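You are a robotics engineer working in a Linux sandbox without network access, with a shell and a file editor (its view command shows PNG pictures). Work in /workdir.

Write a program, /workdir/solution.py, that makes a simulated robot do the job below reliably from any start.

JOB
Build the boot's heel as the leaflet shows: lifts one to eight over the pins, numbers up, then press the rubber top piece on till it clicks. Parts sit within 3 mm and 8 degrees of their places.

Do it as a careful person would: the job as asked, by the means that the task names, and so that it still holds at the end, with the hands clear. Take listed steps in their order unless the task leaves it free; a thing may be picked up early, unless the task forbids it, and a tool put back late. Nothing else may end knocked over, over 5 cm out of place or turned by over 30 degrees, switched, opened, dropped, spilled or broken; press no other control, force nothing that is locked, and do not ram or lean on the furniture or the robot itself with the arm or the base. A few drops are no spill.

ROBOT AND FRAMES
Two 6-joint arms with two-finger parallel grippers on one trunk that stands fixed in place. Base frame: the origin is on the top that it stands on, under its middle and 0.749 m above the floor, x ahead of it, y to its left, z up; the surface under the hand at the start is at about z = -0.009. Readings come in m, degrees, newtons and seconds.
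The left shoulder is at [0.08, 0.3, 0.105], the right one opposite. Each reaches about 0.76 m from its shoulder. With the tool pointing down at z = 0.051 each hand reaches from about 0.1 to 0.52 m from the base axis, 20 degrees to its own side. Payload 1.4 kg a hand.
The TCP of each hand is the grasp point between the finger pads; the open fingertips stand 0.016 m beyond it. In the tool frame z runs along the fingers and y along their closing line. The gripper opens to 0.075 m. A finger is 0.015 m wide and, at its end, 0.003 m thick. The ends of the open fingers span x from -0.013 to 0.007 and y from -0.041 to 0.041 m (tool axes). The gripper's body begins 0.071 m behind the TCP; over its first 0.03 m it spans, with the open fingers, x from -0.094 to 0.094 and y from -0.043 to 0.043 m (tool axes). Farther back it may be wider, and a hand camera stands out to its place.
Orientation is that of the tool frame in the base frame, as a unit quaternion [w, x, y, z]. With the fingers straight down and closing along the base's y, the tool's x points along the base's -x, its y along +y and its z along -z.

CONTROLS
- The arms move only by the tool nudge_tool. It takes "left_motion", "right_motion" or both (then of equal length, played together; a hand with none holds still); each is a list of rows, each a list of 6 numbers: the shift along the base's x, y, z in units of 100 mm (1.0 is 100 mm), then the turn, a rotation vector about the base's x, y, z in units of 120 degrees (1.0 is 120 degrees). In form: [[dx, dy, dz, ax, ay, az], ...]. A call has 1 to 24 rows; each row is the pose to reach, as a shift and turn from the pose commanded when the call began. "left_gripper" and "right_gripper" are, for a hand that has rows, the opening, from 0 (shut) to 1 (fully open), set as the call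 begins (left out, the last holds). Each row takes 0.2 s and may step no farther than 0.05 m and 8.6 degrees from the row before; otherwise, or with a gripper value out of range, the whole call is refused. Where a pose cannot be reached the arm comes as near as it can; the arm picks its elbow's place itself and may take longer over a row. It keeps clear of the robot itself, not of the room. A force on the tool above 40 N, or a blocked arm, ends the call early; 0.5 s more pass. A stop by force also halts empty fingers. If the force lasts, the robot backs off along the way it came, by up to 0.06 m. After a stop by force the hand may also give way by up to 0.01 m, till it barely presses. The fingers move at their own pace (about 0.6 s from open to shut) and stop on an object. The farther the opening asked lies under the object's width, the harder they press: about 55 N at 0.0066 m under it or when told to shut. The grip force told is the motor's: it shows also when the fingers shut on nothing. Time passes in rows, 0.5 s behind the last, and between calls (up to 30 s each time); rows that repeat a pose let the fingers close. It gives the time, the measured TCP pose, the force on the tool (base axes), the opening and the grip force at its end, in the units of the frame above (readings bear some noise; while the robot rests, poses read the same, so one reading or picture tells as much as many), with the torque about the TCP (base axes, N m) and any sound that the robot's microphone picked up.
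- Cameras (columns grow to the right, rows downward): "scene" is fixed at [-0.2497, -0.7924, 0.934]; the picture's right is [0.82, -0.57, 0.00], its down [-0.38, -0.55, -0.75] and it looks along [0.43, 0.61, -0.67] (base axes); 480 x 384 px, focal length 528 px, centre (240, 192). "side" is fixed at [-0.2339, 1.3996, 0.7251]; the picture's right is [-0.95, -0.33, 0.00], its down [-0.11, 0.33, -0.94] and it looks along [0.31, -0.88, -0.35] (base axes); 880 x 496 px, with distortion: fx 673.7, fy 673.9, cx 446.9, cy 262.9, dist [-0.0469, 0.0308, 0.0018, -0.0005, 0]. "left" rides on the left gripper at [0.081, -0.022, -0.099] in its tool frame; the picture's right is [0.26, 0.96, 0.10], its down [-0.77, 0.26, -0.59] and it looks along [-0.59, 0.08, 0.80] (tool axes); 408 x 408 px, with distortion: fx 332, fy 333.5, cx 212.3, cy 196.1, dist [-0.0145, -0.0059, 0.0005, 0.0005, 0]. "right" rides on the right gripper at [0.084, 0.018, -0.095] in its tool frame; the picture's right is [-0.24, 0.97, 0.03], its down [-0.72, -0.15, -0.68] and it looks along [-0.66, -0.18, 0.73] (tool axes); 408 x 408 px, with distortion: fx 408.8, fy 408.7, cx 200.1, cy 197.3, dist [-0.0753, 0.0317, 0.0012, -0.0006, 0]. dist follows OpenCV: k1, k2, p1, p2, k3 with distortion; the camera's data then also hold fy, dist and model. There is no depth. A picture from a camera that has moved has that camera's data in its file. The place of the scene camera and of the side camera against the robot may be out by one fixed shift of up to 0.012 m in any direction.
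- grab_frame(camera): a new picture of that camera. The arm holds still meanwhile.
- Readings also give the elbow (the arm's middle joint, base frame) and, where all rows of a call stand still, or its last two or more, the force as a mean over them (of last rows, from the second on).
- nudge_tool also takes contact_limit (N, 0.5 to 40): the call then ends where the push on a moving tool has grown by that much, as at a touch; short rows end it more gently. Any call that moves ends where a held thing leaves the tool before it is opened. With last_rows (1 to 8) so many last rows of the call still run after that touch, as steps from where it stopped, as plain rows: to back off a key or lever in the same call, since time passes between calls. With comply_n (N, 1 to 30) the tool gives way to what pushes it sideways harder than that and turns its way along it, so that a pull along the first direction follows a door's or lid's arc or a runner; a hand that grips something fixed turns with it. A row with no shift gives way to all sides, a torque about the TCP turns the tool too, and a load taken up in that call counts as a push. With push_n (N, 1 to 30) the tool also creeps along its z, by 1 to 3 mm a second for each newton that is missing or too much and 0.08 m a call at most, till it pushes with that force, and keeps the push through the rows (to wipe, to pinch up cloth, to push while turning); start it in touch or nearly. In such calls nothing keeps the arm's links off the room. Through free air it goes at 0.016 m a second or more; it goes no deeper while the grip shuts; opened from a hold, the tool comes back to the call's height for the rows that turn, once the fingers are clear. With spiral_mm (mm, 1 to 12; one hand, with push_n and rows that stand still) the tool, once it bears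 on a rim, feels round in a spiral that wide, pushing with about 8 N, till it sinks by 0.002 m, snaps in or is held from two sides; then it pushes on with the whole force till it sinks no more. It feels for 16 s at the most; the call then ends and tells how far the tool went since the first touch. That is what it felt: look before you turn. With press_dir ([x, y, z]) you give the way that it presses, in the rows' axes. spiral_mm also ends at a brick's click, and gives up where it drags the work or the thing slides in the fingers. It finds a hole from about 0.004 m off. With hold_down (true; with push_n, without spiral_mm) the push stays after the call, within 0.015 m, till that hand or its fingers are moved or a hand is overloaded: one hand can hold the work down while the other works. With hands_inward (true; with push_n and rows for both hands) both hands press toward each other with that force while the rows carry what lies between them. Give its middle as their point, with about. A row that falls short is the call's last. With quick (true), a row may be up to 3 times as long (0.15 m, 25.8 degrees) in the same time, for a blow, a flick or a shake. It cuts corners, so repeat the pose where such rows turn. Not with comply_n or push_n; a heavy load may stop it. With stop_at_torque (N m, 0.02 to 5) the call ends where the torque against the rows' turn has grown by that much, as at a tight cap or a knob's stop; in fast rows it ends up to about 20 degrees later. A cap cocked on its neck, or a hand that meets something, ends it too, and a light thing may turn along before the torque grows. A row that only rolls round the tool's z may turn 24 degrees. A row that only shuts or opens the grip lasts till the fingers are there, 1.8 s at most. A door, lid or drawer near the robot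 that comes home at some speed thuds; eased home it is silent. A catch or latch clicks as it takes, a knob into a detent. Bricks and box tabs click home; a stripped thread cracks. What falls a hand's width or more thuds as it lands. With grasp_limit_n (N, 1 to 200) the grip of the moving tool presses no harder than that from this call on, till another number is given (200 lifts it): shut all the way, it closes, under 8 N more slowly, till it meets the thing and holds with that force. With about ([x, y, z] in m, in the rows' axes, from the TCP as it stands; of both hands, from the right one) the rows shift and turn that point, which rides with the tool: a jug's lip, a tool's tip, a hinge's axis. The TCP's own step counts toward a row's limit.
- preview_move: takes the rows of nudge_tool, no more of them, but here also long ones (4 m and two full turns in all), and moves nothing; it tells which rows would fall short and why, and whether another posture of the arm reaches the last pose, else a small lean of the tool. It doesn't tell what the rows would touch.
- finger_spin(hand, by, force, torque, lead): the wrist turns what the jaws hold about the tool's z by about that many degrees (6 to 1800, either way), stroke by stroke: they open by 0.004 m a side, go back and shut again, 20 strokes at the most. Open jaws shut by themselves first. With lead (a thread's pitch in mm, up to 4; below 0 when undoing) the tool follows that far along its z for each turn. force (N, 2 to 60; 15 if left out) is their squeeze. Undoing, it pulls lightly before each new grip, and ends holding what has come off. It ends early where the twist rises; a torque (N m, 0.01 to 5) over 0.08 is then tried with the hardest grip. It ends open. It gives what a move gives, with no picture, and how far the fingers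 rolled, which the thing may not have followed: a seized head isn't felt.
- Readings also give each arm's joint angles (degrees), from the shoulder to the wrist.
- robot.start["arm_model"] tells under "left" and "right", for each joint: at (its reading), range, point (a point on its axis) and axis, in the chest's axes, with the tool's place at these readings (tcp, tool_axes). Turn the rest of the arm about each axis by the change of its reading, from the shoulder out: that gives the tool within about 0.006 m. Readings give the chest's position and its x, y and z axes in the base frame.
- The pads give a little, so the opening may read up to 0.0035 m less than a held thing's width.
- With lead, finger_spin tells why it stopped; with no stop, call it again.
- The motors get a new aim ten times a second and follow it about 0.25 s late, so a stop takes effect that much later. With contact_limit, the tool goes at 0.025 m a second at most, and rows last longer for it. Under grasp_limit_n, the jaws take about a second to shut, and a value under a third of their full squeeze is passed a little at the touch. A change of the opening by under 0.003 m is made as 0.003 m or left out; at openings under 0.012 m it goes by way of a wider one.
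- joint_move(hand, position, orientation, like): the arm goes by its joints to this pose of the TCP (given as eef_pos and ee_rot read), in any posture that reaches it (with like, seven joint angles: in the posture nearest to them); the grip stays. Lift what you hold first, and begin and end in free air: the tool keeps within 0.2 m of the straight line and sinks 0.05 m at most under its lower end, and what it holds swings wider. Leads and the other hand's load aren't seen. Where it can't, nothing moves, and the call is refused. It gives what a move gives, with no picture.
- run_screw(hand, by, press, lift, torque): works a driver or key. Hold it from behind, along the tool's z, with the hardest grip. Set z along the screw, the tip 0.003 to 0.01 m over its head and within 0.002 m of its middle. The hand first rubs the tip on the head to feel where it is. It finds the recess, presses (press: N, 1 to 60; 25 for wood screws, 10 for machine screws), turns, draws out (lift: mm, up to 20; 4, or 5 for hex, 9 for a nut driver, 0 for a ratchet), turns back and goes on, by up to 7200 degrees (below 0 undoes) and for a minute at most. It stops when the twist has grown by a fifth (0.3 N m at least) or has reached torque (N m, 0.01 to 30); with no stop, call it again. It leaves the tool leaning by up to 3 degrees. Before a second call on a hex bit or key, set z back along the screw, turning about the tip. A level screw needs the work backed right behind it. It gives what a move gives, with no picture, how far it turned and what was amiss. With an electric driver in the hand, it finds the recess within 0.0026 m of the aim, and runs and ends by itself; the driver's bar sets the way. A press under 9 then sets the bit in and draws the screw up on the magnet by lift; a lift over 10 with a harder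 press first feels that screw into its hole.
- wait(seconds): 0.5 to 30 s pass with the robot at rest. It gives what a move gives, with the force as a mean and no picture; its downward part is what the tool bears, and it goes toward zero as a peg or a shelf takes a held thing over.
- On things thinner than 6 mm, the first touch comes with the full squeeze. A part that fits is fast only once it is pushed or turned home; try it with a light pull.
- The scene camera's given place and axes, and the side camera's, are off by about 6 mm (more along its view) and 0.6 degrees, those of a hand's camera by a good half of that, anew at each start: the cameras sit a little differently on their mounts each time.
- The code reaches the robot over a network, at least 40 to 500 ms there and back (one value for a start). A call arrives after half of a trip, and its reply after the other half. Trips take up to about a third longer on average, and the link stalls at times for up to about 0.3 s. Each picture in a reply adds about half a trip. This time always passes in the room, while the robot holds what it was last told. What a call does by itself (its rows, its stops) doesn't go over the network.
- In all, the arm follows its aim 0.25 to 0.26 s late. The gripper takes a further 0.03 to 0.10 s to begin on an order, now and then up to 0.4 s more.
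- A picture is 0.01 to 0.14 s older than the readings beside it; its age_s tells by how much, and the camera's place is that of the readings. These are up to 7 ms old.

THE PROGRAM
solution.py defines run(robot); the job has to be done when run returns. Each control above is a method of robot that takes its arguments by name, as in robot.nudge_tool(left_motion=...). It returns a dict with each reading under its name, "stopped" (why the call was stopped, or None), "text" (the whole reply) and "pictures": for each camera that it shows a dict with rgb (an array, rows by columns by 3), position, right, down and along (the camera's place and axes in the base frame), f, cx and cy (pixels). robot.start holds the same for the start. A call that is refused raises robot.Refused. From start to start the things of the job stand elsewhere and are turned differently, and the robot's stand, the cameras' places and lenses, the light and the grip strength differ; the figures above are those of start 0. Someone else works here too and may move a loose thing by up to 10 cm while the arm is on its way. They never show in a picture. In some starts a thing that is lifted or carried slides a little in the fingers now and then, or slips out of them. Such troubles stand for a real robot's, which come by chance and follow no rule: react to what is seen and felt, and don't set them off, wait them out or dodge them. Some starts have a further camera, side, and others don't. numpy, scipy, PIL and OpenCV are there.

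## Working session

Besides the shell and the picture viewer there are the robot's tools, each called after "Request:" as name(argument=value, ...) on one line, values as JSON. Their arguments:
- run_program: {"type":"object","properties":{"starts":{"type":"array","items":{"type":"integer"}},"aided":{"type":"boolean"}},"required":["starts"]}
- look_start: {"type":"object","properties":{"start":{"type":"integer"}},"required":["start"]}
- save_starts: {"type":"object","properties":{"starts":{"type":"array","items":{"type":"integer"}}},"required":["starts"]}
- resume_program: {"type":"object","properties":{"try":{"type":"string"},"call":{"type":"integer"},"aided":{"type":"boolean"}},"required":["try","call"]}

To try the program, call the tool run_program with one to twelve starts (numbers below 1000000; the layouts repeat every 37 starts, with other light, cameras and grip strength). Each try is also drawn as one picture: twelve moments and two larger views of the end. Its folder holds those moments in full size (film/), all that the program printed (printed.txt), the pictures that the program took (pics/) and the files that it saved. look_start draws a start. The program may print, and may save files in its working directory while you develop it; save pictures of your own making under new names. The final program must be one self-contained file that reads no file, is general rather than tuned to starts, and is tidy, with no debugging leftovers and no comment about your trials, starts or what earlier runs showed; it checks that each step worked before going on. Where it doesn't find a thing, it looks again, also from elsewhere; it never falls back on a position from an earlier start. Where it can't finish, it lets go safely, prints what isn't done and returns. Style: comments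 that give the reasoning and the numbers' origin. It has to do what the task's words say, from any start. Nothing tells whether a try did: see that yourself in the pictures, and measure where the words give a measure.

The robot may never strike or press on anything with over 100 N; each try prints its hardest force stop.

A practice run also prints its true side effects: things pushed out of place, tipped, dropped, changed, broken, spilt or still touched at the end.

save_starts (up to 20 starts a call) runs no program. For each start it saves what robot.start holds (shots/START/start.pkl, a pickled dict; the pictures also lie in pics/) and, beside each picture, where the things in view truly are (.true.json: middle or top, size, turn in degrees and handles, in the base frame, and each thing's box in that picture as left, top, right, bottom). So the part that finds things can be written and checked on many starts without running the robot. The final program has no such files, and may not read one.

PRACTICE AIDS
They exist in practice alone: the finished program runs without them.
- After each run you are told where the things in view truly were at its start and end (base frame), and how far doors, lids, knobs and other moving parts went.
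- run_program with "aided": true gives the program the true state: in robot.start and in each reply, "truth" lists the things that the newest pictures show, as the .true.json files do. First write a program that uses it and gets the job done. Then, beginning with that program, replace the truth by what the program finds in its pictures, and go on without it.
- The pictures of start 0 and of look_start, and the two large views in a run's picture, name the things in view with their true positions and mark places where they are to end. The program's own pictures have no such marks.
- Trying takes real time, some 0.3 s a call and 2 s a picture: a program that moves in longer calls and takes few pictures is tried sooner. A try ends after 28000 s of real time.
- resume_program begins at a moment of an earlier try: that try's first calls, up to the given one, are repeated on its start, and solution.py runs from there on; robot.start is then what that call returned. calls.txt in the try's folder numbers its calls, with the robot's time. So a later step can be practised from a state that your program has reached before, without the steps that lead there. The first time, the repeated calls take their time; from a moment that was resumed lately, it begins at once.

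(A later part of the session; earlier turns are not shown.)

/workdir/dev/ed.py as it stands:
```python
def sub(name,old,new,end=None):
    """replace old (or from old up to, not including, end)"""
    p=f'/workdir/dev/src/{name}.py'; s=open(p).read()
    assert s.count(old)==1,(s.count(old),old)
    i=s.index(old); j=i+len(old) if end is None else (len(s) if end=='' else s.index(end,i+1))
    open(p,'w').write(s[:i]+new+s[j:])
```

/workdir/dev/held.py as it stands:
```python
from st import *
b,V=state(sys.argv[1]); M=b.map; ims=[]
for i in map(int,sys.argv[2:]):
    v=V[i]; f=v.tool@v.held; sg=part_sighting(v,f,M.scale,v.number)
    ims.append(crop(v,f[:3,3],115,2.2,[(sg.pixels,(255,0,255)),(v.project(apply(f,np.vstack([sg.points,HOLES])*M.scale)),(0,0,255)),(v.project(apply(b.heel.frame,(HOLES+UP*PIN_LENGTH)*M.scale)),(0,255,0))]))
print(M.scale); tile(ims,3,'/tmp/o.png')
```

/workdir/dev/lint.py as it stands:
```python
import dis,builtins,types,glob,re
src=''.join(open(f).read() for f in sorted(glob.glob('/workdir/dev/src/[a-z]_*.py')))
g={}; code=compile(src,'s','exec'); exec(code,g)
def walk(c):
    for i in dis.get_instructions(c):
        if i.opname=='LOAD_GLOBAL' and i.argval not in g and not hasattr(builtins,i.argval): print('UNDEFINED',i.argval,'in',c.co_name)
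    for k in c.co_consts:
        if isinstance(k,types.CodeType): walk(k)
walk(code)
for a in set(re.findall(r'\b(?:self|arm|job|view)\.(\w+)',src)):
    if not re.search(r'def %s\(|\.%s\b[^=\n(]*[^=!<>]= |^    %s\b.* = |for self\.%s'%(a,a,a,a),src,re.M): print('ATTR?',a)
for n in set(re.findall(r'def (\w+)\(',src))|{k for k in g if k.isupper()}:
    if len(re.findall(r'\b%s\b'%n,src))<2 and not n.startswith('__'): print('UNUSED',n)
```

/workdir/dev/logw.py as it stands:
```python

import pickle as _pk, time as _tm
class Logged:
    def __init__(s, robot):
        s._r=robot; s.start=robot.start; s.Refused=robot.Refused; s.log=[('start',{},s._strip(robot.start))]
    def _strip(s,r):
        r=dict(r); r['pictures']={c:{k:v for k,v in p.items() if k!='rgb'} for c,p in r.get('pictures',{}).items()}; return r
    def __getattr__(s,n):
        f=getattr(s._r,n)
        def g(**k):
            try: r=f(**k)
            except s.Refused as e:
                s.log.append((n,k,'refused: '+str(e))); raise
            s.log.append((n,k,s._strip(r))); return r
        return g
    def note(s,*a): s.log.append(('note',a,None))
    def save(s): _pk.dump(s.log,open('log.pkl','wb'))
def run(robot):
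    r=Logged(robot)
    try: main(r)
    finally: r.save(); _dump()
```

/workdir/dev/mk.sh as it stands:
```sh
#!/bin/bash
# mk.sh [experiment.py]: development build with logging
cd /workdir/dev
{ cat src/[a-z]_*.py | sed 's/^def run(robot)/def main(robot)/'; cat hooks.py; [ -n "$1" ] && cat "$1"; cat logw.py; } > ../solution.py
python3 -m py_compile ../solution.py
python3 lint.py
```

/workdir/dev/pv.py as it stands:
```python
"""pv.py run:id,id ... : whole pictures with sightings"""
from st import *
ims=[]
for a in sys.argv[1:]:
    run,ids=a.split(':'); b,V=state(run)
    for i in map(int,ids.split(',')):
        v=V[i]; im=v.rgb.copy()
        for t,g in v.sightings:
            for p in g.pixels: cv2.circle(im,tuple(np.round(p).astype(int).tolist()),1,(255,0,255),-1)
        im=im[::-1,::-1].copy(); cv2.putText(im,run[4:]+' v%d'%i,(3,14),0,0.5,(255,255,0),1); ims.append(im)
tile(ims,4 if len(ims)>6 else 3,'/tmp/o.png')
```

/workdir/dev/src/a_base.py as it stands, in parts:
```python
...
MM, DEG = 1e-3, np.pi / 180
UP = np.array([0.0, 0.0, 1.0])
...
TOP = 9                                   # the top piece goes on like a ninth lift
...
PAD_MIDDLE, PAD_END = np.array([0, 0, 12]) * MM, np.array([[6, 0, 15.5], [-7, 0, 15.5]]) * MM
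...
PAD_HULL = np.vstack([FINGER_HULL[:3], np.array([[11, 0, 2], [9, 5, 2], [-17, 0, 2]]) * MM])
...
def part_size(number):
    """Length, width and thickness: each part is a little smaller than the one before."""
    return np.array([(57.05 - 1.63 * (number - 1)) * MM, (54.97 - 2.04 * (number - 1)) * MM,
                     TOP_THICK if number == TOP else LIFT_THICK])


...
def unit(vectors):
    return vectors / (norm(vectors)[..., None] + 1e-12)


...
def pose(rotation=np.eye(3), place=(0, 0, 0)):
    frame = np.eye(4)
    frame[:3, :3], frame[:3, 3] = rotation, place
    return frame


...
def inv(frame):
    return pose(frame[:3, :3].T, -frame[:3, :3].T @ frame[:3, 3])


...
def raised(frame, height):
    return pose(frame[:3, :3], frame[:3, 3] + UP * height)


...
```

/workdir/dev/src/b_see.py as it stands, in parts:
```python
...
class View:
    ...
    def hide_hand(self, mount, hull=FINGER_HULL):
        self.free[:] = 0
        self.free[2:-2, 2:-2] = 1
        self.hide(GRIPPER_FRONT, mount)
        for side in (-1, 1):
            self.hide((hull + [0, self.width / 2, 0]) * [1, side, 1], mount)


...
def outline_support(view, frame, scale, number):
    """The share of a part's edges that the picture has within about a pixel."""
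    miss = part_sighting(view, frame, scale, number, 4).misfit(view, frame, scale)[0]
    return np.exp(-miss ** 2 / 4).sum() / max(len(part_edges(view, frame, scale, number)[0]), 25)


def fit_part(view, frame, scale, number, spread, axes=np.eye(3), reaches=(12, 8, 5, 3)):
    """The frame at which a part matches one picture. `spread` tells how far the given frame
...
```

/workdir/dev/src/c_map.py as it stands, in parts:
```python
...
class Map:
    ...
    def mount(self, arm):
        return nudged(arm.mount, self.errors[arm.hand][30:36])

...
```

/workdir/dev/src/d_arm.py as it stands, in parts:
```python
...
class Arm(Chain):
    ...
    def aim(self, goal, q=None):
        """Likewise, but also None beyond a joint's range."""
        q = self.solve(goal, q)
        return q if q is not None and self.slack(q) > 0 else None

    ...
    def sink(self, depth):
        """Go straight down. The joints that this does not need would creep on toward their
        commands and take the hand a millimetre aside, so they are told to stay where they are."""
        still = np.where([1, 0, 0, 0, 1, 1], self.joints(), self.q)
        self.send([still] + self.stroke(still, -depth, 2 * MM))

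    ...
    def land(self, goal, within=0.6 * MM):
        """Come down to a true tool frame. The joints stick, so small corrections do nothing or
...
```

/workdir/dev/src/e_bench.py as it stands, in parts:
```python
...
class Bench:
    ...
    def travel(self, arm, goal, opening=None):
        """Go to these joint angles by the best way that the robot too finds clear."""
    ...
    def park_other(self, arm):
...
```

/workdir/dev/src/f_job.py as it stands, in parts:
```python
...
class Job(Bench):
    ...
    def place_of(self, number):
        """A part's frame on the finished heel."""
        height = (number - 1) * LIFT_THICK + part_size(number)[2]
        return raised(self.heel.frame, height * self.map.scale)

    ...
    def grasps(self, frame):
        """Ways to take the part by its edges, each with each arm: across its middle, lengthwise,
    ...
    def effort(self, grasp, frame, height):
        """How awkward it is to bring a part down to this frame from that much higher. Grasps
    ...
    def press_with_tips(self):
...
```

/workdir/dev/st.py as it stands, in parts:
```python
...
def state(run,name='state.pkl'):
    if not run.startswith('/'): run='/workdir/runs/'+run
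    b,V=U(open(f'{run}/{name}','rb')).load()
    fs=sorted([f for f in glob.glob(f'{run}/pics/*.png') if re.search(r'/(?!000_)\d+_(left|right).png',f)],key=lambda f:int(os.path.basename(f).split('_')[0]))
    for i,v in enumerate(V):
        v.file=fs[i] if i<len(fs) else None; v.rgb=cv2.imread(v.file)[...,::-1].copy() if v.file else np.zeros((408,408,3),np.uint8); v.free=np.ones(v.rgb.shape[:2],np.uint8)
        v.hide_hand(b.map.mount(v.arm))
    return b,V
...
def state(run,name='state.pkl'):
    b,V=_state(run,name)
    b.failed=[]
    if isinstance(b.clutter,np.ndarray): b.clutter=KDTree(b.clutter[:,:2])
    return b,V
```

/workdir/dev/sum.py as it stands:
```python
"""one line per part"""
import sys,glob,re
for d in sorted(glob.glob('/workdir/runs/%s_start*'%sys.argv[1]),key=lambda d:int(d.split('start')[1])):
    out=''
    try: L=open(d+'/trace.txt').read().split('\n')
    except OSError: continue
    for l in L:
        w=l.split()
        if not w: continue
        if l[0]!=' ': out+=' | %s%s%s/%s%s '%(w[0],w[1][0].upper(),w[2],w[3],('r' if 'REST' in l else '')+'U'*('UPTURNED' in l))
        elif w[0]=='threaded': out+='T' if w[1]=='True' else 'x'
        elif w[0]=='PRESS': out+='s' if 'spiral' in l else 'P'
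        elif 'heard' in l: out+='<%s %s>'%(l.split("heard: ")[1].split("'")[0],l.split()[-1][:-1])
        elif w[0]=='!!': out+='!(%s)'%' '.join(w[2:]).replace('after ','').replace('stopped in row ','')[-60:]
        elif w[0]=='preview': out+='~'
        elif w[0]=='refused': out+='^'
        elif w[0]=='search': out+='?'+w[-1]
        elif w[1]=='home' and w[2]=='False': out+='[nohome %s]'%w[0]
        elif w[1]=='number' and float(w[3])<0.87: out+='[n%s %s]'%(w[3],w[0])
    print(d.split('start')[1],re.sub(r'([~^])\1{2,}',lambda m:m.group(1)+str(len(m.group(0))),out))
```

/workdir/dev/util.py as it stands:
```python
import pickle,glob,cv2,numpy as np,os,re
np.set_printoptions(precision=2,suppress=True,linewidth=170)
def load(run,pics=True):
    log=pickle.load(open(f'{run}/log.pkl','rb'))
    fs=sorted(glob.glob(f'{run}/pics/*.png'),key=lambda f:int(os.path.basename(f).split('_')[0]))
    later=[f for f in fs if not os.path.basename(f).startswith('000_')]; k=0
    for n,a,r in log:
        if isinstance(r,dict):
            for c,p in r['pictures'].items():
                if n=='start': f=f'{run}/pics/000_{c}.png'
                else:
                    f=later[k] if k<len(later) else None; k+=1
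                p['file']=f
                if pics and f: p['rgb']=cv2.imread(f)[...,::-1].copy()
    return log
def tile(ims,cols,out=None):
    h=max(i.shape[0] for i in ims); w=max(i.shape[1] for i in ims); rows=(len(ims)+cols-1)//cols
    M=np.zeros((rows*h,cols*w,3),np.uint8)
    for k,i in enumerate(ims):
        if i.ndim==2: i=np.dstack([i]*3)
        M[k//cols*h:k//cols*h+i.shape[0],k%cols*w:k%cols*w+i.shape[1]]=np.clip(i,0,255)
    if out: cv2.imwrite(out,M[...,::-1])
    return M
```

```bash
cd /workdir/dev && export OMP_NUM_THREADS=1; python3 - <<'E'
from ed import sub
sub('f_job','''    def press_with_tips(self):''','''    def press_with_tips(self):
        """Press with whichever hand stands most upright there; a leaning one slides off."""
        place = self.place_of(TOP)
        pokes = [grasp._replace(tool=pose(axes, -min(PAD_END @ axes.T, key=UP.dot)))
                 for grasp in self.grasps(place) for axes in [grasp.tool[:3, :3]]]
        poke = min(pokes, key=lambda poke: 2 * poke.cost + self.effort(poke, place, 30 * MM))
        arm = self.arm = poke.arm
        self.park_other(arm)
        self.travel(arm, arm.aim(raised(place @ poke.tool, 30 * MM)), 0)
        arm.land(raised(place @ poke.tool, 14 * MM), MM)
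        arm.clicked = False
''','''        arm.sink(16 * MM)''')
E
rm -f /tmp/o.png; python3 pv.py 029_start14:104,105,108,109 029_start7:104,133 029_start32:48 029_start20:60; grep -n "^9" -A3 ../runs/029_start14/trace.txt | cut -c1-150 | grep -v refused
```

```text
141:9 left 0 12 move at [  24 -170    7] tilt 0  REST [320 120   5] t 1010 cpu 65
142-  !! take it is no longer where it was (after v105)
143-  search -> v107
--
170:9 right 0 -24 move at [ -18 -197    7] tilt 1  REST [320 120   5] t 1157 cpu 77
171-  v110 held [-1.  -0.1 -0.8] [1 0 0] sup 0.53 w 32.1 d 7.9  F [-2 -1 -3]
172:9 left 0 18 build at [321 118   8] tilt 0   t 1230 cpu 81
173-  v114 held [ 0.2  0.2 -0.6] [0 0 0] sup 0.72 w 32.5 d 8.0  F [-1  0 -3]
174-  v115 held [ 0.2  0.2 -0.6] [0 0 0] sup 0.71 w 32.5 d 8.0 heel [ 14.5  -4.4 117.6] [-2 -4 -1] F [-1  6 -6]
175-  v115 number 8 0.97 [ 0.3 -1. ]
```

View /tmp/o.png

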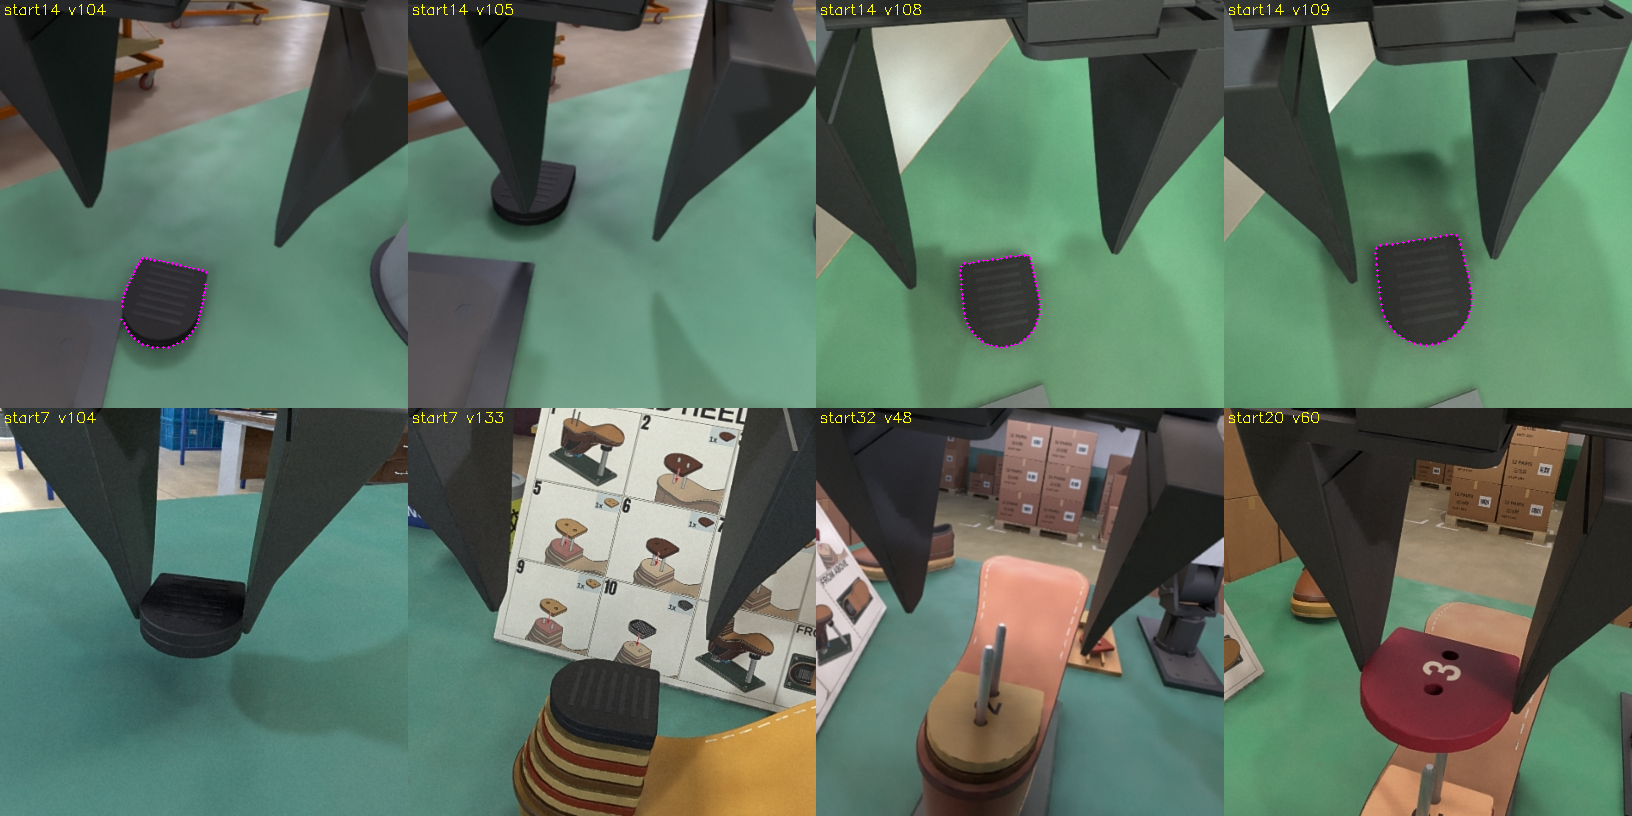

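```bash
cd /workdir/dev && export OMP_NUM_THREADS=1; python3 - <<'E'
from st import *
for run in ['029_start14','029_start7','029_start5','029_start20','029_start24','029_start32']:
    b,V=state(run); k=0
    for v in V:
        if getattr(v,'number',0)==9 and v.width<0.06:
            ac=abs(v.held[1,:2]).argmax(); s0=b.map.scale; sq=(v.width+1.5*MM)/part_size(9)[ac]/s0
            if sq>0.97 or k>1: continue
            k+=1; v.hide_hand(b.map.mount(v.arm),PAD_HULL); r=[]
            sure=unit((v.held-v.arm.mount)[:3,3]*[1,0,1]); axes=v.tool[:3,:3]@np.c_[sure,[0,1,0],np.cross(sure,[0,1,0])]
            for p in (0,0.15,0.3,0.5,0.7):
                scale=np.full(3,s0*sq**-p); scale[ac]=sq*s0
                f=fit_part(v,v.tool@v.held,scale,9,[0.01*MM,2*MM,2*MM,0.3*DEG,3*DEG,0.1*DEG],axes,(8,5,4,3)); r.append('%.2f(%.1f)'%(outline_support(v,f,scale,9),np.arcsin((inv(v.tool)@f)[0,2])/DEG))
            print(run,v.index,ac,'%.2f'%sq,*r)
E
rm -f /tmp/o.png; python3 held.py 029_start14 110 114 116
```

```text
029_start14 110 1 0.90 0.92(24.0) 0.87(21.6) 0.72(18.9) 0.57(18.7) 0.49(22.3)
029_start14 114 1 0.91 0.94(-17.8) 0.94(-18.7) 0.94(-19.5) 0.97(-20.6) 0.94(-21.7)
029_start7 104 1 0.91 0.97(-24.2) 0.94(-24.8) 0.94(-25.4) 0.93(-26.2) 0.92(-27.0)
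029_start7 108 1 0.91 0.99(-36.6) 0.98(-37.1) 0.98(-37.5) 0.97(-38.0) 0.97(-38.6)
029_start5 108 1 0.92 0.92(-1.6) 0.91(-3.1) 0.88(-4.5) 0.87(-6.3) 0.84(-7.9)
029_start5 112 1 0.92 0.90(-24.9) 0.90(-25.5) 0.89(-26.1) 0.91(-26.9) 0.86(-27.7)
029_start20 106 1 0.92 0.98(-18.0) 0.96(-18.9) 0.96(-19.6) 0.95(-20.6) 0.94(-21.6)
029_start20 107 1 0.92 0.96(-18.1) 0.96(-18.9) 0.96(-19.7) 0.95(-20.7) 0.94(-21.7)
029_start24 110 1 0.91 0.91(-18.7) 0.94(-19.5) 0.91(-20.4) 0.90(-21.5) 0.90(-22.5)
029_start24 111 1 0.91 0.91(-18.7) 0.94(-19.6) 0.91(-20.4) 0.90(-21.5) 0.89(-22.5)
029_start32 103 1 0.92 0.96(11.7) 0.97(9.2) 0.92(6.9) 0.87(4.0) 0.82(1.6)
029_start32 107 1 0.92 0.96(-25.2) 0.93(-25.8) 0.93(-26.4) 0.92(-27.2) 0.89(-27.9)
0.9640128275457324
```

View /tmp/o.png

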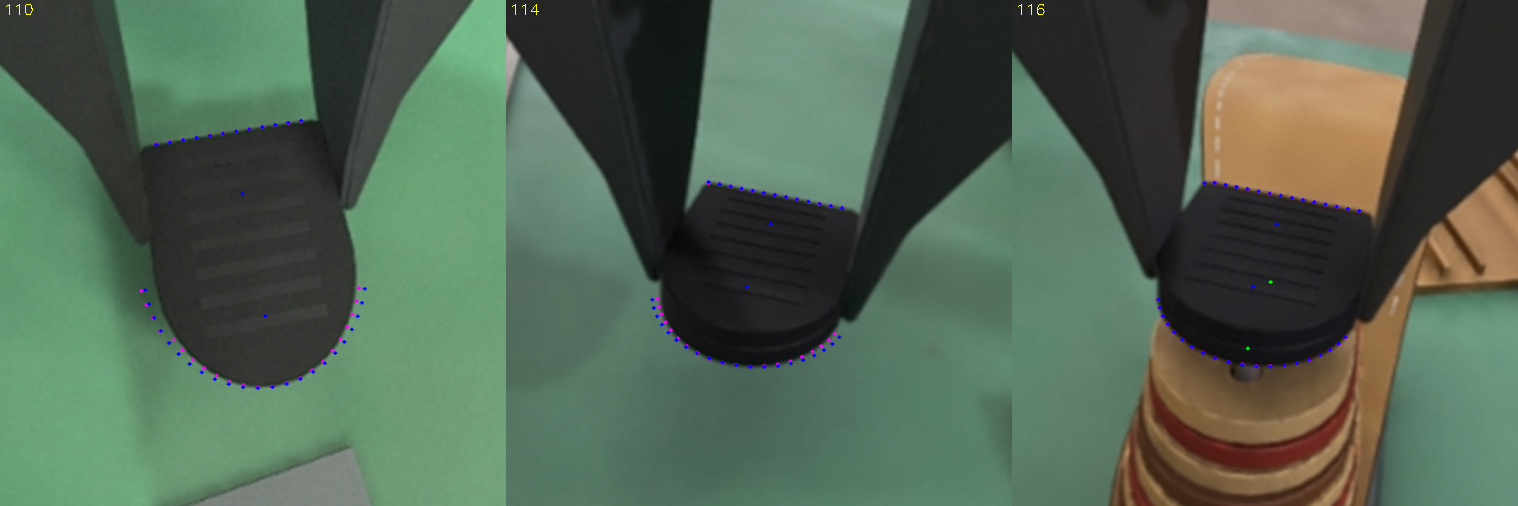

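```bash
cd /workdir/dev && ./mk.sh
```

```text
(no output)
```

Request:
run_program(starts=[113,115,117,118,119,121,122,123,124,126,127,133])

```text
start 113: the program ran to its end; ended at 639 s after 369 calls; force stops 0; side effects: none; picture: runs/030_start113/film.png
truly, at the start (base frame, m): heel lift middle [0.277, -0.361, 0.016], turned 67.0 degrees; heel lift middle [0.262, 0.243, 0.016], turned -97.0 degrees; heel lift middle [0.354, 0.154, 0.016], turned -102.0 degrees; heel lift middle [0.394, -0.31, 0.016], turned -103.0 degrees; heel lift middle [0.269, 0.154, 0.016], turned -85.0 degrees; heel lift middle [0.352, -0.396, 0.016], turned 63.0 degrees; heel lift middle [0.312, -0.282, 0.016], turned -114.0 degrees; heel lift middle [0.35, 0.238, 0.016], turned -94.0 degrees; rubber top piece middle [0.324, 0.428, 0.002], turned -57.0 degrees; ribbed board middle [0.334, -0.341, 0.005], turned -112.0 degrees; ribbed board middle [0.309, 0.194, 0.005], turned -87.0 degrees; sealed cement tin middle [0.677, 0.241, 0.067], turned 45.0 degrees; heel leaflet middle [0.624, -0.104, 0.129], turned -87.0 degrees; sneaker middle [0.633, -0.525, 0.047], turned 86.0 degrees
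truly, at the end (base frame, m): heel lift middle [0.277, 0.003, 0.119], turned -94.0 degrees; heel lift middle [0.277, 0.003, 0.125], turned -94.0 degrees; heel lift middle [0.277, 0.002, 0.13], turned -95.0 degrees; heel lift middle [0.277, 0.001, 0.136], turned -94.0 degrees; heel lift middle [0.277, 0.0, 0.141], turned -95.0 degrees; heel lift middle [0.277, 0.0, 0.147], turned -92.0 degrees; heel lift middle [0.277, -0.001, 0.152], turned -95.0 degrees; heel lift middle [0.276, -0.002, 0.158], turned -94.0 degrees; rubber top piece middle [0.277, -0.002, 0.166], turned -94.0 degrees; ribbed board middle [0.334, -0.341, 0.005], turned -112.0 degrees
The heel is built: eight lifts, and the top piece has clicked home.

start 115: the program ran to its end; ended at 723 s after 392 calls; force stops 0; side effects: none; picture: runs/030_start115/film.png
truly, at the start (base frame, m): heel lift middle [0.302, -0.307, 0.011], turned -105.0 degrees; heel lift middle [0.268, 0.232, 0.011], turned 89.0 degrees; heel lift middle [0.36, 0.153, 0.011], turned -55.0 degrees; heel lift middle [0.386, -0.342, 0.011], turned -108.0 degrees; heel lift middle [0.331, -0.224, 0.011], turned -101.0 degrees; heel lift middle [0.418, -0.256, 0.011], turned 58.0 degrees; heel lift middle [0.269, 0.147, 0.011], turned -75.0 degrees; heel lift middle [0.353, 0.233, 0.011], turned 95.0 degrees; rubber top piece middle [0.467, 0.349, -0.004], turned -3.0 degrees; ribbed board middle [0.36, -0.284, 0.0], turned -111.0 degrees; ribbed board middle [0.314, 0.187, 0.0], turned -88.0 degrees; sneaker middle [0.584, -0.517, 0.042], turned 61.0 degrees; heel leaflet middle [0.665, -0.081, 0.119], turned -88.0 degrees; sealed cement tin middle [0.76, 0.269, 0.056], turned -32.0 degrees
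truly, at the end (base frame, m): heel lift middle [0.319, 0.051, 0.121], turned -100.0 degrees; heel lift middle [0.318, 0.051, 0.127], turned -99.0 degrees; heel lift middle [0.318, 0.05, 0.132], turned -100.0 degrees; heel lift middle [0.318, 0.049, 0.138], turned -100.0 degrees; heel lift middle [0.318, 0.048, 0.144], turned -99.0 degrees; heel lift middle [0.318, 0.047, 0.15], turned -98.0 degrees; heel lift middle [0.318, 0.046, 0.156], turned -98.0 degrees; heel lift middle [0.317, 0.045, 0.162], turned -98.0 degrees; rubber top piece middle [0.317, 0.045, 0.17], turned -100.0 degrees
The heel is built: eight lifts, and the top piece has clicked home.

start 117: the program ran to its end; ended at 737 s after 420 calls; force stops 0; side effects: none; picture: runs/030_start117/film.png
truly, at the start (base frame, m): heel lift middle [0.465, 0.129, 0.012], turned -127.0 degrees; heel lift middle [0.187, -0.249, 0.012], turned -109.0 degrees; heel lift middle [0.402, 0.231, 0.012], turned -114.0 degrees; heel lift middle [0.303, -0.208, 0.012], turned -86.0 degrees; heel lift middle [0.373, 0.14, 0.012], turned 59.0 degrees; heel lift middle [0.22, -0.169, 0.012], turned -104.0 degrees; heel lift middle [0.264, -0.284, 0.012], turned -105.0 degrees; heel lift middle [0.479, 0.206, 0.012], turned 90.0 degrees; rubber top piece middle [0.237, 0.115, -0.002], turned 166.0 degrees; ribbed board middle [0.429, 0.175, 0.001], turned -105.0 degrees; ribbed board middle [0.242, -0.232, 0.001], turned -113.0 degrees; sneaker middle [0.617, -0.52, 0.041], turned 93.0 degrees; heel leaflet middle [0.679, -0.101, 0.117], turned -102.0 degrees; sealed cement tin middle [0.762, 0.201, 0.055], turned 41.0 degrees
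truly, at the end (base frame, m): heel lift middle [0.339, 0.046, 0.121], turned -101.0 degrees; heel lift middle [0.339, 0.045, 0.126], turned -101.0 degrees; heel lift middle [0.339, 0.044, 0.132], turned -101.0 degrees; heel lift middle [0.338, 0.043, 0.138], turned -101.0 degrees; heel lift middle [0.339, 0.043, 0.144], turned -101.0 degrees; heel lift middle [0.338, 0.041, 0.15], turned -101.0 degrees; heel lift middle [0.338, 0.041, 0.155], turned -100.0 degrees; heel lift middle [0.338, 0.04, 0.161], turned -101.0 degrees; rubber top piece middle [0.338, 0.039, 0.17], turned -101.0 degrees
The heel is built: eight lifts, and the top piece has clicked home.

start 118: the program ran to its end; ended at 1039 s after 526 calls; force stops 0; side effects: none; picture: runs/030_start118/film.png
truly, at the start (base frame, m): heel lift middle [0.179, -0.123, 0.011], turned -101.0 degrees; heel lift middle [0.299, -0.094, 0.011], turned 53.0 degrees; heel lift middle [0.26, -0.171, 0.011], turned 41.0 degrees; heel lift middle [0.296, 0.475, 0.011], turned -128.0 degrees; heel lift middle [0.286, 0.348, 0.011], turned -157.0 degrees; heel lift middle [0.223, -0.052, 0.011], turned 61.0 degrees; heel lift middle [0.231, 0.427, 0.011], turned 20.0 degrees; heel lift middle [0.347, 0.396, 0.011], turned -141.0 degrees; rubber top piece middle [0.401, 0.556, -0.003], turned 19.0 degrees; sneaker middle [0.353, -0.457, 0.04], turned -3.0 degrees; ribbed board middle [0.239, -0.11, 0.0], turned -119.0 degrees; ribbed board middle [0.289, 0.41, 0.0], turned -145.0 degrees; heel leaflet middle [0.538, -0.061, 0.133], turned -126.0 degrees
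truly, at the end (base frame, m): heel lift middle [0.312, 0.171, 0.123], turned -120.0 degrees; heel lift middle [0.312, 0.17, 0.129], turned -120.0 degrees; heel lift middle [0.312, 0.169, 0.135], turned -120.0 degrees; heel lift middle [0.312, 0.168, 0.14], turned -120.0 degrees; heel lift middle [0.311, 0.168, 0.146], turned -120.0 degrees; heel lift middle [0.311, 0.167, 0.152], turned -121.0 degrees; heel lift middle [0.31, 0.166, 0.158], turned -120.0 degrees; heel lift middle [0.31, 0.165, 0.164], turned -120.0 degrees; rubber top piece middle [0.309, 0.165, 0.173], turned -121.0 degrees; sneaker middle [0.353, -0.457, 0.04], turned -3.0 degrees; ribbed board middle [0.289, 0.41, 0.0], turned -145.0 degrees
The heel is built: eight lifts, and the top piece has clicked home.

start 119: the program ran to its end; ended at 786 s after 435 calls; force stops 0; side effects: none; picture: runs/030_start119/film.png
truly, at the start (base frame, m): heel lift middle [0.202, -0.192, 0.014], turned 116.0 degrees; heel lift middle [0.262, -0.081, 0.014], turned -115.0 degrees; heel lift middle [0.251, 0.405, 0.014], turned -103.0 degrees; heel lift middle [0.31, 0.302, 0.014], turned 66.0 degrees; heel lift middle [0.282, -0.169, 0.014], turned 107.0 degrees; heel lift middle [0.231, 0.316, 0.014], turned 86.0 degrees; heel lift middle [0.178, -0.116, 0.014], turned 103.0 degrees; heel lift middle [0.326, 0.382, 0.014], turned 79.0 degrees; rubber top piece middle [0.425, 0.517, -0.001], turned 48.0 degrees; ribbed board middle [0.279, 0.351, 0.003], turned -102.0 degrees; ribbed board middle [0.226, -0.133, 0.003], turned -75.0 degrees; sneaker middle [0.645, -0.312, 0.04], turned 101.0 degrees; heel leaflet middle [0.609, 0.076, 0.136], turned -93.0 degrees; sealed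 cement tin middle [0.755, 0.416, 0.057], turned -44.0 degrees
truly, at the end (base frame, m): heel lift middle [0.346, 0.163, 0.125], turned -94.0 degrees; heel lift middle [0.346, 0.162, 0.131], turned -94.0 degrees; heel lift middle [0.346, 0.161, 0.137], turned -94.0 degrees; heel lift middle [0.346, 0.161, 0.142], turned -94.0 degrees; heel lift middle [0.346, 0.159, 0.148], turned -94.0 degrees; heel lift middle [0.345, 0.159, 0.154], turned -94.0 degrees; heel lift middle [0.345, 0.158, 0.16], turned -94.0 degrees; heel lift middle [0.345, 0.157, 0.166], turned -93.0 degrees; rubber top piece middle [0.345, 0.156, 0.175], turned -94.0 degrees; ribbed board middle [0.279, 0.35, 0.003], turned -101.0 degrees
The heel is built: eight lifts, and the top piece has clicked home.

start 121: the program ran to its end; ended at 1064 s after 514 calls; force stops 0; side effects: none; picture: runs/030_start121/film.png
truly, at the start (base frame, m): heel lift middle [0.215, -0.39, 0.01], turned 102.0 degrees; heel lift middle [0.326, 0.219, 0.01], turned 94.0 degrees; heel lift middle [0.417, 0.146, 0.01], turned 83.0 degrees; heel lift middle [0.302, -0.314, 0.01], turned 121.0 degrees; heel lift middle [0.303, -0.394, 0.01], turned 91.0 degrees; heel lift middle [0.325, 0.147, 0.01], turned -78.0 degrees; heel lift middle [0.41, 0.23, 0.01], turned 100.0 degrees; heel lift middle [0.215, -0.303, 0.01], turned -70.0 degrees; rubber top piece middle [0.505, 0.247, -0.005], turned -74.0 degrees; ribbed board middle [0.368, 0.188, -0.001], turned -82.0 degrees; ribbed board middle [0.256, -0.349, -0.001], turned -90.0 degrees; heel leaflet middle [0.636, -0.098, 0.135], turned -99.0 degrees; sealed cement tin middle [0.744, 0.21, 0.058], turned 54.0 degrees; sneaker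 middle [0.691, -0.55, 0.037], turned 88.0 degrees
truly, at the end (base frame, m): heel lift middle [0.339, 0.007, 0.117], turned -98.0 degrees; heel lift middle [0.338, 0.006, 0.123], turned -98.0 degrees; heel lift middle [0.338, 0.005, 0.129], turned -97.0 degrees; heel lift middle [0.338, 0.004, 0.134], turned -97.0 degrees; heel lift middle [0.338, 0.003, 0.14], turned -97.0 degrees; heel lift middle [0.338, 0.002, 0.146], turned -97.0 degrees; heel lift middle [0.337, 0.001, 0.152], turned -97.0 degrees; heel lift middle [0.338, 0.001, 0.158], turned -98.0 degrees; rubber top piece middle [0.338, 0.0, 0.166], turned -98.0 degrees
The heel is built: eight lifts, and the top piece has clicked home.

start 122: the program ran to its end; ended at 2394 s after 1108 calls; force stops 0; side effects: none; picture: runs/030_start122/film.png
truly, at the start (base frame, m): heel lift middle [0.302, -0.198, 0.019], turned -96.0 degrees; heel lift middle [0.241, 0.466, 0.019], turned 76.0 degrees; heel lift middle [0.359, 0.399, 0.019], turned 107.0 degrees; heel lift middle [0.385, -0.101, 0.019], turned 111.0 degrees; heel lift middle [0.261, 0.377, 0.019], turned 105.0 degrees; heel lift middle [0.393, -0.192, 0.019], turned 100.0 degrees; heel lift middle [0.293, -0.112, 0.019], turned -78.0 degrees; heel lift middle [0.332, 0.479, 0.019], turned 98.0 degrees; rubber top piece middle [0.44, 0.586, 0.003], turned 65.0 degrees; ribbed board middle [0.345, -0.152, 0.008], turned -85.0 degrees; ribbed board middle [0.294, 0.437, 0.008], turned -77.0 degrees; sneaker middle [0.624, -0.364, 0.046], turned 108.0 degrees
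truly, at the end (base frame, m): heel lift middle [0.373, 0.23, 0.128], turned -104.0 degrees; heel lift middle [0.372, 0.229, 0.133], turned -105.0 degrees; heel lift middle [0.373, 0.229, 0.139], turned -105.0 degrees; heel lift middle [0.372, 0.228, 0.145], turned -104.0 degrees; heel lift middle [0.372, 0.228, 0.151], turned -105.0 degrees; heel lift middle [0.372, 0.226, 0.157], turned -105.0 degrees; heel lift middle [0.372, 0.226, 0.163], turned -105.0 degrees; heel lift middle [0.371, 0.225, 0.168], turned -105.0 degrees; rubber top piece middle [0.28, -0.358, 0.003], turned -146.0 degrees; ribbed board middle [0.294, 0.437, 0.008], turned -77.0 degrees
Part 4: it is no longer where it was.
Part 9: a pose is out of reach.
Stopped at the top piece: fifteen attempts have failed. Not on the heel: the top piece.

start 123: the program ran to its end; ended at 2681 s after 1283 calls; force stops 0; side effects: none; picture: runs/030_start123/film.png
truly, at the start (base frame, m): heel lift middle [0.162, -0.172, 0.012], turned -85.0 degrees; heel lift middle [0.298, 0.474, 0.012], turned -125.0 degrees; heel lift middle [0.246, 0.393, 0.012], turned 56.0 degrees; heel lift middle [0.245, -0.182, 0.012], turned 91.0 degrees; heel lift middle [0.334, 0.356, 0.012], turned -130.0 degrees; heel lift middle [0.155, -0.097, 0.012], turned 82.0 degrees; heel lift middle [0.365, 0.429, 0.012], turned 58.0 degrees; heel lift middle [0.243, -0.093, 0.012], turned -94.0 degrees; rubber top piece middle [0.385, 0.612, -0.002], turned 148.0 degrees; ribbed board middle [0.312, 0.414, 0.002], turned -116.0 degrees; sneaker middle [0.625, -0.401, 0.04], turned 126.0 degrees; ribbed board middle [0.201, -0.14, 0.002], turned -89.0 degrees; heel leaflet middle [0.602, 0.048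, 0.133], turned -89.0 degrees
truly, at the end (base frame, m): heel lift middle [0.353, 0.182, 0.122], turned -100.0 degrees; heel lift middle [0.352, 0.181, 0.127], turned -100.0 degrees; heel lift middle [0.352, 0.18, 0.133], turned -100.0 degrees; heel lift middle [0.353, 0.179, 0.139], turned -100.0 degrees; heel lift middle [0.352, 0.178, 0.145], turned -100.0 degrees; heel lift middle [0.352, 0.178, 0.151], turned -100.0 degrees; heel lift middle [0.352, 0.176, 0.162], turned -101.0 degrees; rubber top piece middle [0.202, 0.157, -0.002], turned 56.0 degrees; ribbed board middle [0.31, 0.409, 0.002], turned -115.0 degrees
Part 9: its holes do not find the pins.
Part 9: it has slid off the pins.
Part 9: it has slid off the pins.
Stopped at the top piece: fifteen attempts have failed. Not on the heel: the top piece.

start 124: the program ran to its end; ended at 1038 s after 470 calls; force stops 0; side effects: none; picture: runs/030_start124/film.png
truly, at the start (base frame, m): heel lift middle [0.311, -0.325, 0.015], turned 63.0 degrees; heel lift middle [0.449, 0.295, 0.015], turned -101.0 degrees; heel lift middle [0.501, 0.191, 0.015], turned -104.0 degrees; heel lift middle [0.406, -0.259, 0.015], turned 83.0 degrees; heel lift middle [0.418, 0.216, 0.015], turned 76.0 degrees; heel lift middle [0.519, 0.269, 0.015], turned 62.0 degrees; heel lift middle [0.33, -0.246, 0.015], turned 83.0 degrees; heel lift middle [0.392, -0.34, 0.015], turned 86.0 degrees; rubber top piece middle [0.214, 0.369, -0.001], turned -178.0 degrees; ribbed board middle [0.357, -0.29, 0.003], turned -103.0 degrees; ribbed board middle [0.473, 0.241, 0.003], turned -109.0 degrees; heel leaflet middle [0.585, -0.077, 0.117], turned -87.0 degrees; sneaker middle [0.631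, -0.434, 0.041], turned 92.0 degrees; sealed cement tin middle [0.718, 0.254, 0.059], turned -18.0 degrees
truly, at the end (base frame, m): heel lift middle [0.335, 0.061, 0.12], turned -93.0 degrees; heel lift middle [0.334, 0.061, 0.126], turned -92.0 degrees; heel lift middle [0.334, 0.059, 0.131], turned -93.0 degrees; heel lift middle [0.334, 0.059, 0.137], turned -93.0 degrees; heel lift middle [0.334, 0.058, 0.143], turned -93.0 degrees; heel lift middle [0.334, 0.057, 0.149], turned -93.0 degrees; heel lift middle [0.334, 0.056, 0.154], turned -93.0 degrees; heel lift middle [0.334, 0.055, 0.16], turned -93.0 degrees; rubber top piece middle [0.334, 0.055, 0.168], turned -93.0 degrees
Part 9: it is no longer where it was.
The heel is built: eight lifts, and the top piece has clicked home.

start 126: the program ran to its end; ended at 1443 s after 894 calls; force stops 1, the hardest at 40 N; side effects: none; picture: runs/030_start126/film.png
truly, at the start (base frame, m): heel lift middle [0.439, -0.22, 0.018], turned -128.0 degrees; heel lift middle [0.196, 0.315, 0.018], turned 110.0 degrees; heel lift middle [0.51, -0.26, 0.018], turned -72.0 degrees; heel lift middle [0.543, -0.179, 0.018], turned -105.0 degrees; heel lift middle [0.215, 0.236, 0.018], turned -63.0 degrees; heel lift middle [0.293, 0.259, 0.018], turned -57.0 degrees; heel lift middle [0.463, -0.153, 0.018], turned 69.0 degrees; heel lift middle [0.27, 0.337, 0.018], turned -64.0 degrees; rubber top piece middle [0.268, 0.45, 0.004], turned -1.0 degrees; ribbed board middle [0.49, -0.205, 0.007], turned -110.0 degrees; ribbed board middle [0.244, 0.285, 0.007], turned -73.0 degrees; sealed cement tin middle [0.653, 0.413, 0.06], turned -32.0 degrees; sneaker middle [0.728, -0.297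, 0.048], turned 76.0 degrees; heel leaflet middle [0.687, 0.081, 0.122], turned -76.0 degrees
truly, at the end (base frame, m): heel lift middle [0.311, 0.102, 0.125], turned -81.0 degrees; heel lift middle [0.311, 0.102, 0.131], turned -82.0 degrees; heel lift middle [0.311, 0.101, 0.137], turned -82.0 degrees; heel lift middle [0.311, 0.1, 0.142], turned -81.0 degrees; heel lift middle [0.312, 0.099, 0.148], turned -81.0 degrees; heel lift middle [0.312, 0.098, 0.154], turned -81.0 degrees; heel lift middle [0.311, 0.098, 0.16], turned -81.0 degrees; heel lift middle [0.312, 0.097, 0.166], turned -80.0 degrees; rubber top piece middle [0.267, 0.471, 0.004], turned -15.0 degrees
Part 9: stopped in row 1 (left hand): the force on the tool passed its limit at 40 N (the readings are from after the stop).
Part 9: it is no longer where it was.
Stopped at the top piece: no arm can bring it to the heel. Not on the heel: the top piece.

start 127: the program ran to its end; ended at 973 s after 493 calls; force stops 0; side effects: none; picture: runs/030_start127/film.png
truly, at the start (base frame, m): heel lift middle [0.288, -0.317, 0.016], turned -70.0 degrees; heel lift middle [0.272, 0.118, 0.016], turned 73.0 degrees; heel lift middle [0.369, -0.316, 0.016], turned 90.0 degrees; heel lift middle [0.195, 0.096, 0.016], turned 95.0 degrees; heel lift middle [0.175, 0.18, 0.016], turned -88.0 degrees; heel lift middle [0.359, -0.23, 0.016], turned 81.0 degrees; heel lift middle [0.282, -0.242, 0.016], turned 105.0 degrees; heel lift middle [0.257, 0.197, 0.016], turned -58.0 degrees; rubber top piece middle [0.295, 0.377, 0.001], turned 25.0 degrees; ribbed board middle [0.327, -0.276, 0.005], turned -83.0 degrees; ribbed board middle [0.223, 0.144, 0.005], turned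 -80.0 degrees; sealed cement tin middle [0.649, 0.356, 0.06], turned -11.0 degrees; heel leaflet middle [0.51, -0.007, 0.12], turned -80.0 degrees; sneaker middle [0.718, -0.424, 0.047], turned 61.0 degrees
truly, at the end (base frame, m): heel lift middle [0.272, 0.007, 0.123], turned -84.0 degrees; heel lift middle [0.272, 0.006, 0.129], turned -85.0 degrees; heel lift middle [0.272, 0.005, 0.135], turned -83.0 degrees; heel lift middle [0.272, 0.004, 0.14], turned -84.0 degrees; heel lift middle [0.273, 0.004, 0.146], turned -86.0 degrees; heel lift middle [0.272, 0.003, 0.152], turned -86.0 degrees; heel lift middle [0.273, 0.002, 0.158], turned -84.0 degrees; heel lift middle [0.273, 0.001, 0.163], turned -85.0 degrees; rubber top piece middle [0.273, 0.0, 0.172], turned -86.0 degrees
The heel is built: eight lifts, and the top piece has clicked home.

start 133: the program ran to its end; ended at 779 s after 432 calls; force stops 0; side effects: none; picture: runs/030_start133/film.png
truly, at the start (base frame, m): heel lift middle [0.358, -0.251, 0.02], turned 107.0 degrees; heel lift middle [0.386, 0.252, 0.02], turned -80.0 degrees; heel lift middle [0.325, 0.365, 0.02], turned 70.0 degrees; heel lift middle [0.401, -0.135, 0.02], turned -54.0 degrees; heel lift middle [0.298, 0.279, 0.02], turned -105.0 degrees; heel lift middle [0.33, -0.159, 0.02], turned 109.0 degrees; heel lift middle [0.431, -0.228, 0.02], turned 107.0 degrees; heel lift middle [0.408, 0.341, 0.02], turned -103.0 degrees; rubber top piece middle [0.194, 0.407, 0.004], turned 110.0 degrees; ribbed board middle [0.354, 0.305, 0.008], turned -107.0 degrees; ribbed board middle [0.379, -0.191, 0.008], turned -74.0 degrees; sneaker middle [0.657, -0.355, 0.046], turned 130.0 degrees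; sealed cement tin middle [0.686, 0.394, 0.065], turned -12.0 degrees; heel leaflet middle [0.676, 0.01, 0.124], turned -81.0 degrees
truly, at the end (base frame, m): heel lift middle [0.305, 0.12, 0.123], turned -91.0 degrees; heel lift middle [0.305, 0.119, 0.128], turned -91.0 degrees; heel lift middle [0.305, 0.119, 0.134], turned -91.0 degrees; heel lift middle [0.304, 0.118, 0.139], turned -90.0 degrees; heel lift middle [0.305, 0.117, 0.145], turned -91.0 degrees; heel lift middle [0.305, 0.116, 0.151], turned -91.0 degrees; heel lift middle [0.305, 0.115, 0.156], turned -90.0 degrees; heel lift middle [0.305, 0.115, 0.162], turned -90.0 degrees; rubber top piece middle [0.305, 0.114, 0.17], turned -90.0 degrees; ribbed board middle [0.354, 0.305, 0.008], turned -107.0 degrees
The heel is built: eight lifts, and the top piece has clicked home.
```

```bash
cd /workdir/dev && export OMP_NUM_THREADS=1; cp -r src src_old4; python3 sum.py 030
```

```text
113  | 1R180/18 T | 2L0/18 T | 3L0/18 T | 4R180/24 T | 5L0/18 T | 6R180/24 T | 7R180/24 T | 8L0/18 T | 9L0/18 T<snap 17>P
115  | 1R180/24 T | 2L0/18 T | 3L0/42 T | 4R180/24 T | 5R180/30 T | 6R0/0r  | 6R180/30 T | 7L0/30 T | 8L180/-18 T | 9L0/24 T<snap 17>P
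117  | 1L0/24 T | 2L0/48 [n0.00 v45]T[n0.37 v48][nohome v48] | 3L0/24 [n0.50 v53]T | 4R180/36 T | 5L180/30r  | 5L90/18 [n0.41 v74]T | 6R90/42 [n0.33 v81]T | 7R180/24 T | 8L0/18 [n0.00 v97]T | 9R180/24 [n0.00 v104]xT<snap 16>P
118  | 1L90/18 T | 2L-90/6r  | 2L90/18 T | 3R-90/12r  | 3L90/18 T | 4L90/18 T | 5L90/18 T | 6R0/48r  | 6L-90/6r  | 6L90/12 T | 7L90/18 T | 8L90/18 T | 9L0/12r  | 9R180/36 TP<snap 21>P
119  | 1R0/-12r  | 1L90/18 T | 2L90/48 [n0.00 v48]T[n0.37 v51][nohome v51] | 3L90/18 [n0.77 v56]T | 4L0/36 [n0.00 v63]T | 5R0/0r  | 5L90/12 T | 6L180/-30 [n0.79 v81]T | 7L90/12 [n0.17 v88]T | 8L180/-30 T | 9L0/42 [n0.00 v102]xxT<snap 18>P
121  | 1R180/24 T | 2L180/0r  | 2L0/24 T | 3L0/24 T | 4R180/30 T | 5R180/30 T | 6L0/30 T | 7L0/0r  | 7L0/30 T | 8L0/42 xxxxxT | 9L0/30 ~[n0.71 v123]xT<snap 17>P
122  | 1R0/-6r  | 1L90/18 T | 2L0/0r  | 2L90/18 T | 3L0/0r  | 3L90/18 T | 4R0/6r  | 4L90/18 !(it is no longer where it was (v69))?v73 | 4L90/18 T | 5L180/0r  | 5L90/18 T | 6R0/0r  | 6L90/18 T | 7L90/18 T | 8L0/0r  | 8L90/18 T | 9L0/12r  | 9R180/0r  | 9R180/0r  | 9R180/54 !(a pose is out of reach (v135)) | 9R180/0r  | 9R180/0r  | 9R180/0r  | 9R180/0r  | 9R180/0r  | 9R180/0r  | 9R180/0r  | 9R180/0r  | 9R180/0r  | 9R180/0r  | 9R180/0r 
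123  | 1L90/24 T | 2L90/18 T | 3L0/0r  | 3L90/18 T | 4R0/-6r  | 4L90/12 T | 5L90/18 T | 6L90/12 T | 7L0/0r  | 7L90/18 T | 8L90/30 T | 9L180/6r  | 9R180/48 xxxxxxxxxx!(its holes do not find the pins (v136)) | 9R180/48 [n0.64 v141]xTP!(it has slid off the pins (v151)) | 9R180/48 x!(it has slid off the pins (v164)) | 9L180/0r  | 9L180/0r  | 9L180/0r  | 9L180/-6r  | 9L180/-6r  | 9L180/0r  | 9L180/0r  | 9L180/0r  | 9L180/0r  | 9L180/0r  | 9L180/0r 
124  | 1R-90/-24 T | 2L0/24 T[n0.76 v47][nohome v47] | 3L180/-24 xT | 4R180/24 T | 5L0/24 T | 6L0/24 T[n0.86 v80][nohome v80] | 7R-90/-24 T | 8R180/24 xT | 9L180/-30 !(it is no longer where it was (v100))?v103 | 9L180/0r  | 9L0/24 TP<snap 21>P
126  | 1R90/0r  | 1L0/24 T | 2L-90/-24 T | 3R90/42 T | 4R180/36 xT | 5L90/18 T | 6L0/18 xT | 7R0/12r  | 7L0/12 T | 8L0/18 xxT?v159 | 9L-90/-36r !(ed its limit at 40 N (the readings are from the stop) (v161)) | 9L180/-36r !(it is no longer where it was (v162))?v224!(no arm can bring it to the heel (v224))
127  | 1R90/30 T | 2L180/30r  | 2L-90/-18 T | 3R180/24 T | 4L90/-12r  | 4L0/24 T | 5L0/18 T | 6R180/-6r  | 6L90/30 T | 7R180/-30r  | 7L0/30 T | 8L0/18 T | 9L0/18 T<snap 17>P
133  | 1R180/6r  | 1L0/24 T | 2L0/24 T | 3L0/18 T | 4R180/30 T | 5L180/-18 T | 6R0/30r  | 6L180/-18 T | 7R180/30 T | 8L180/-18 T | 9L180/-18 T<snap 18>P
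```

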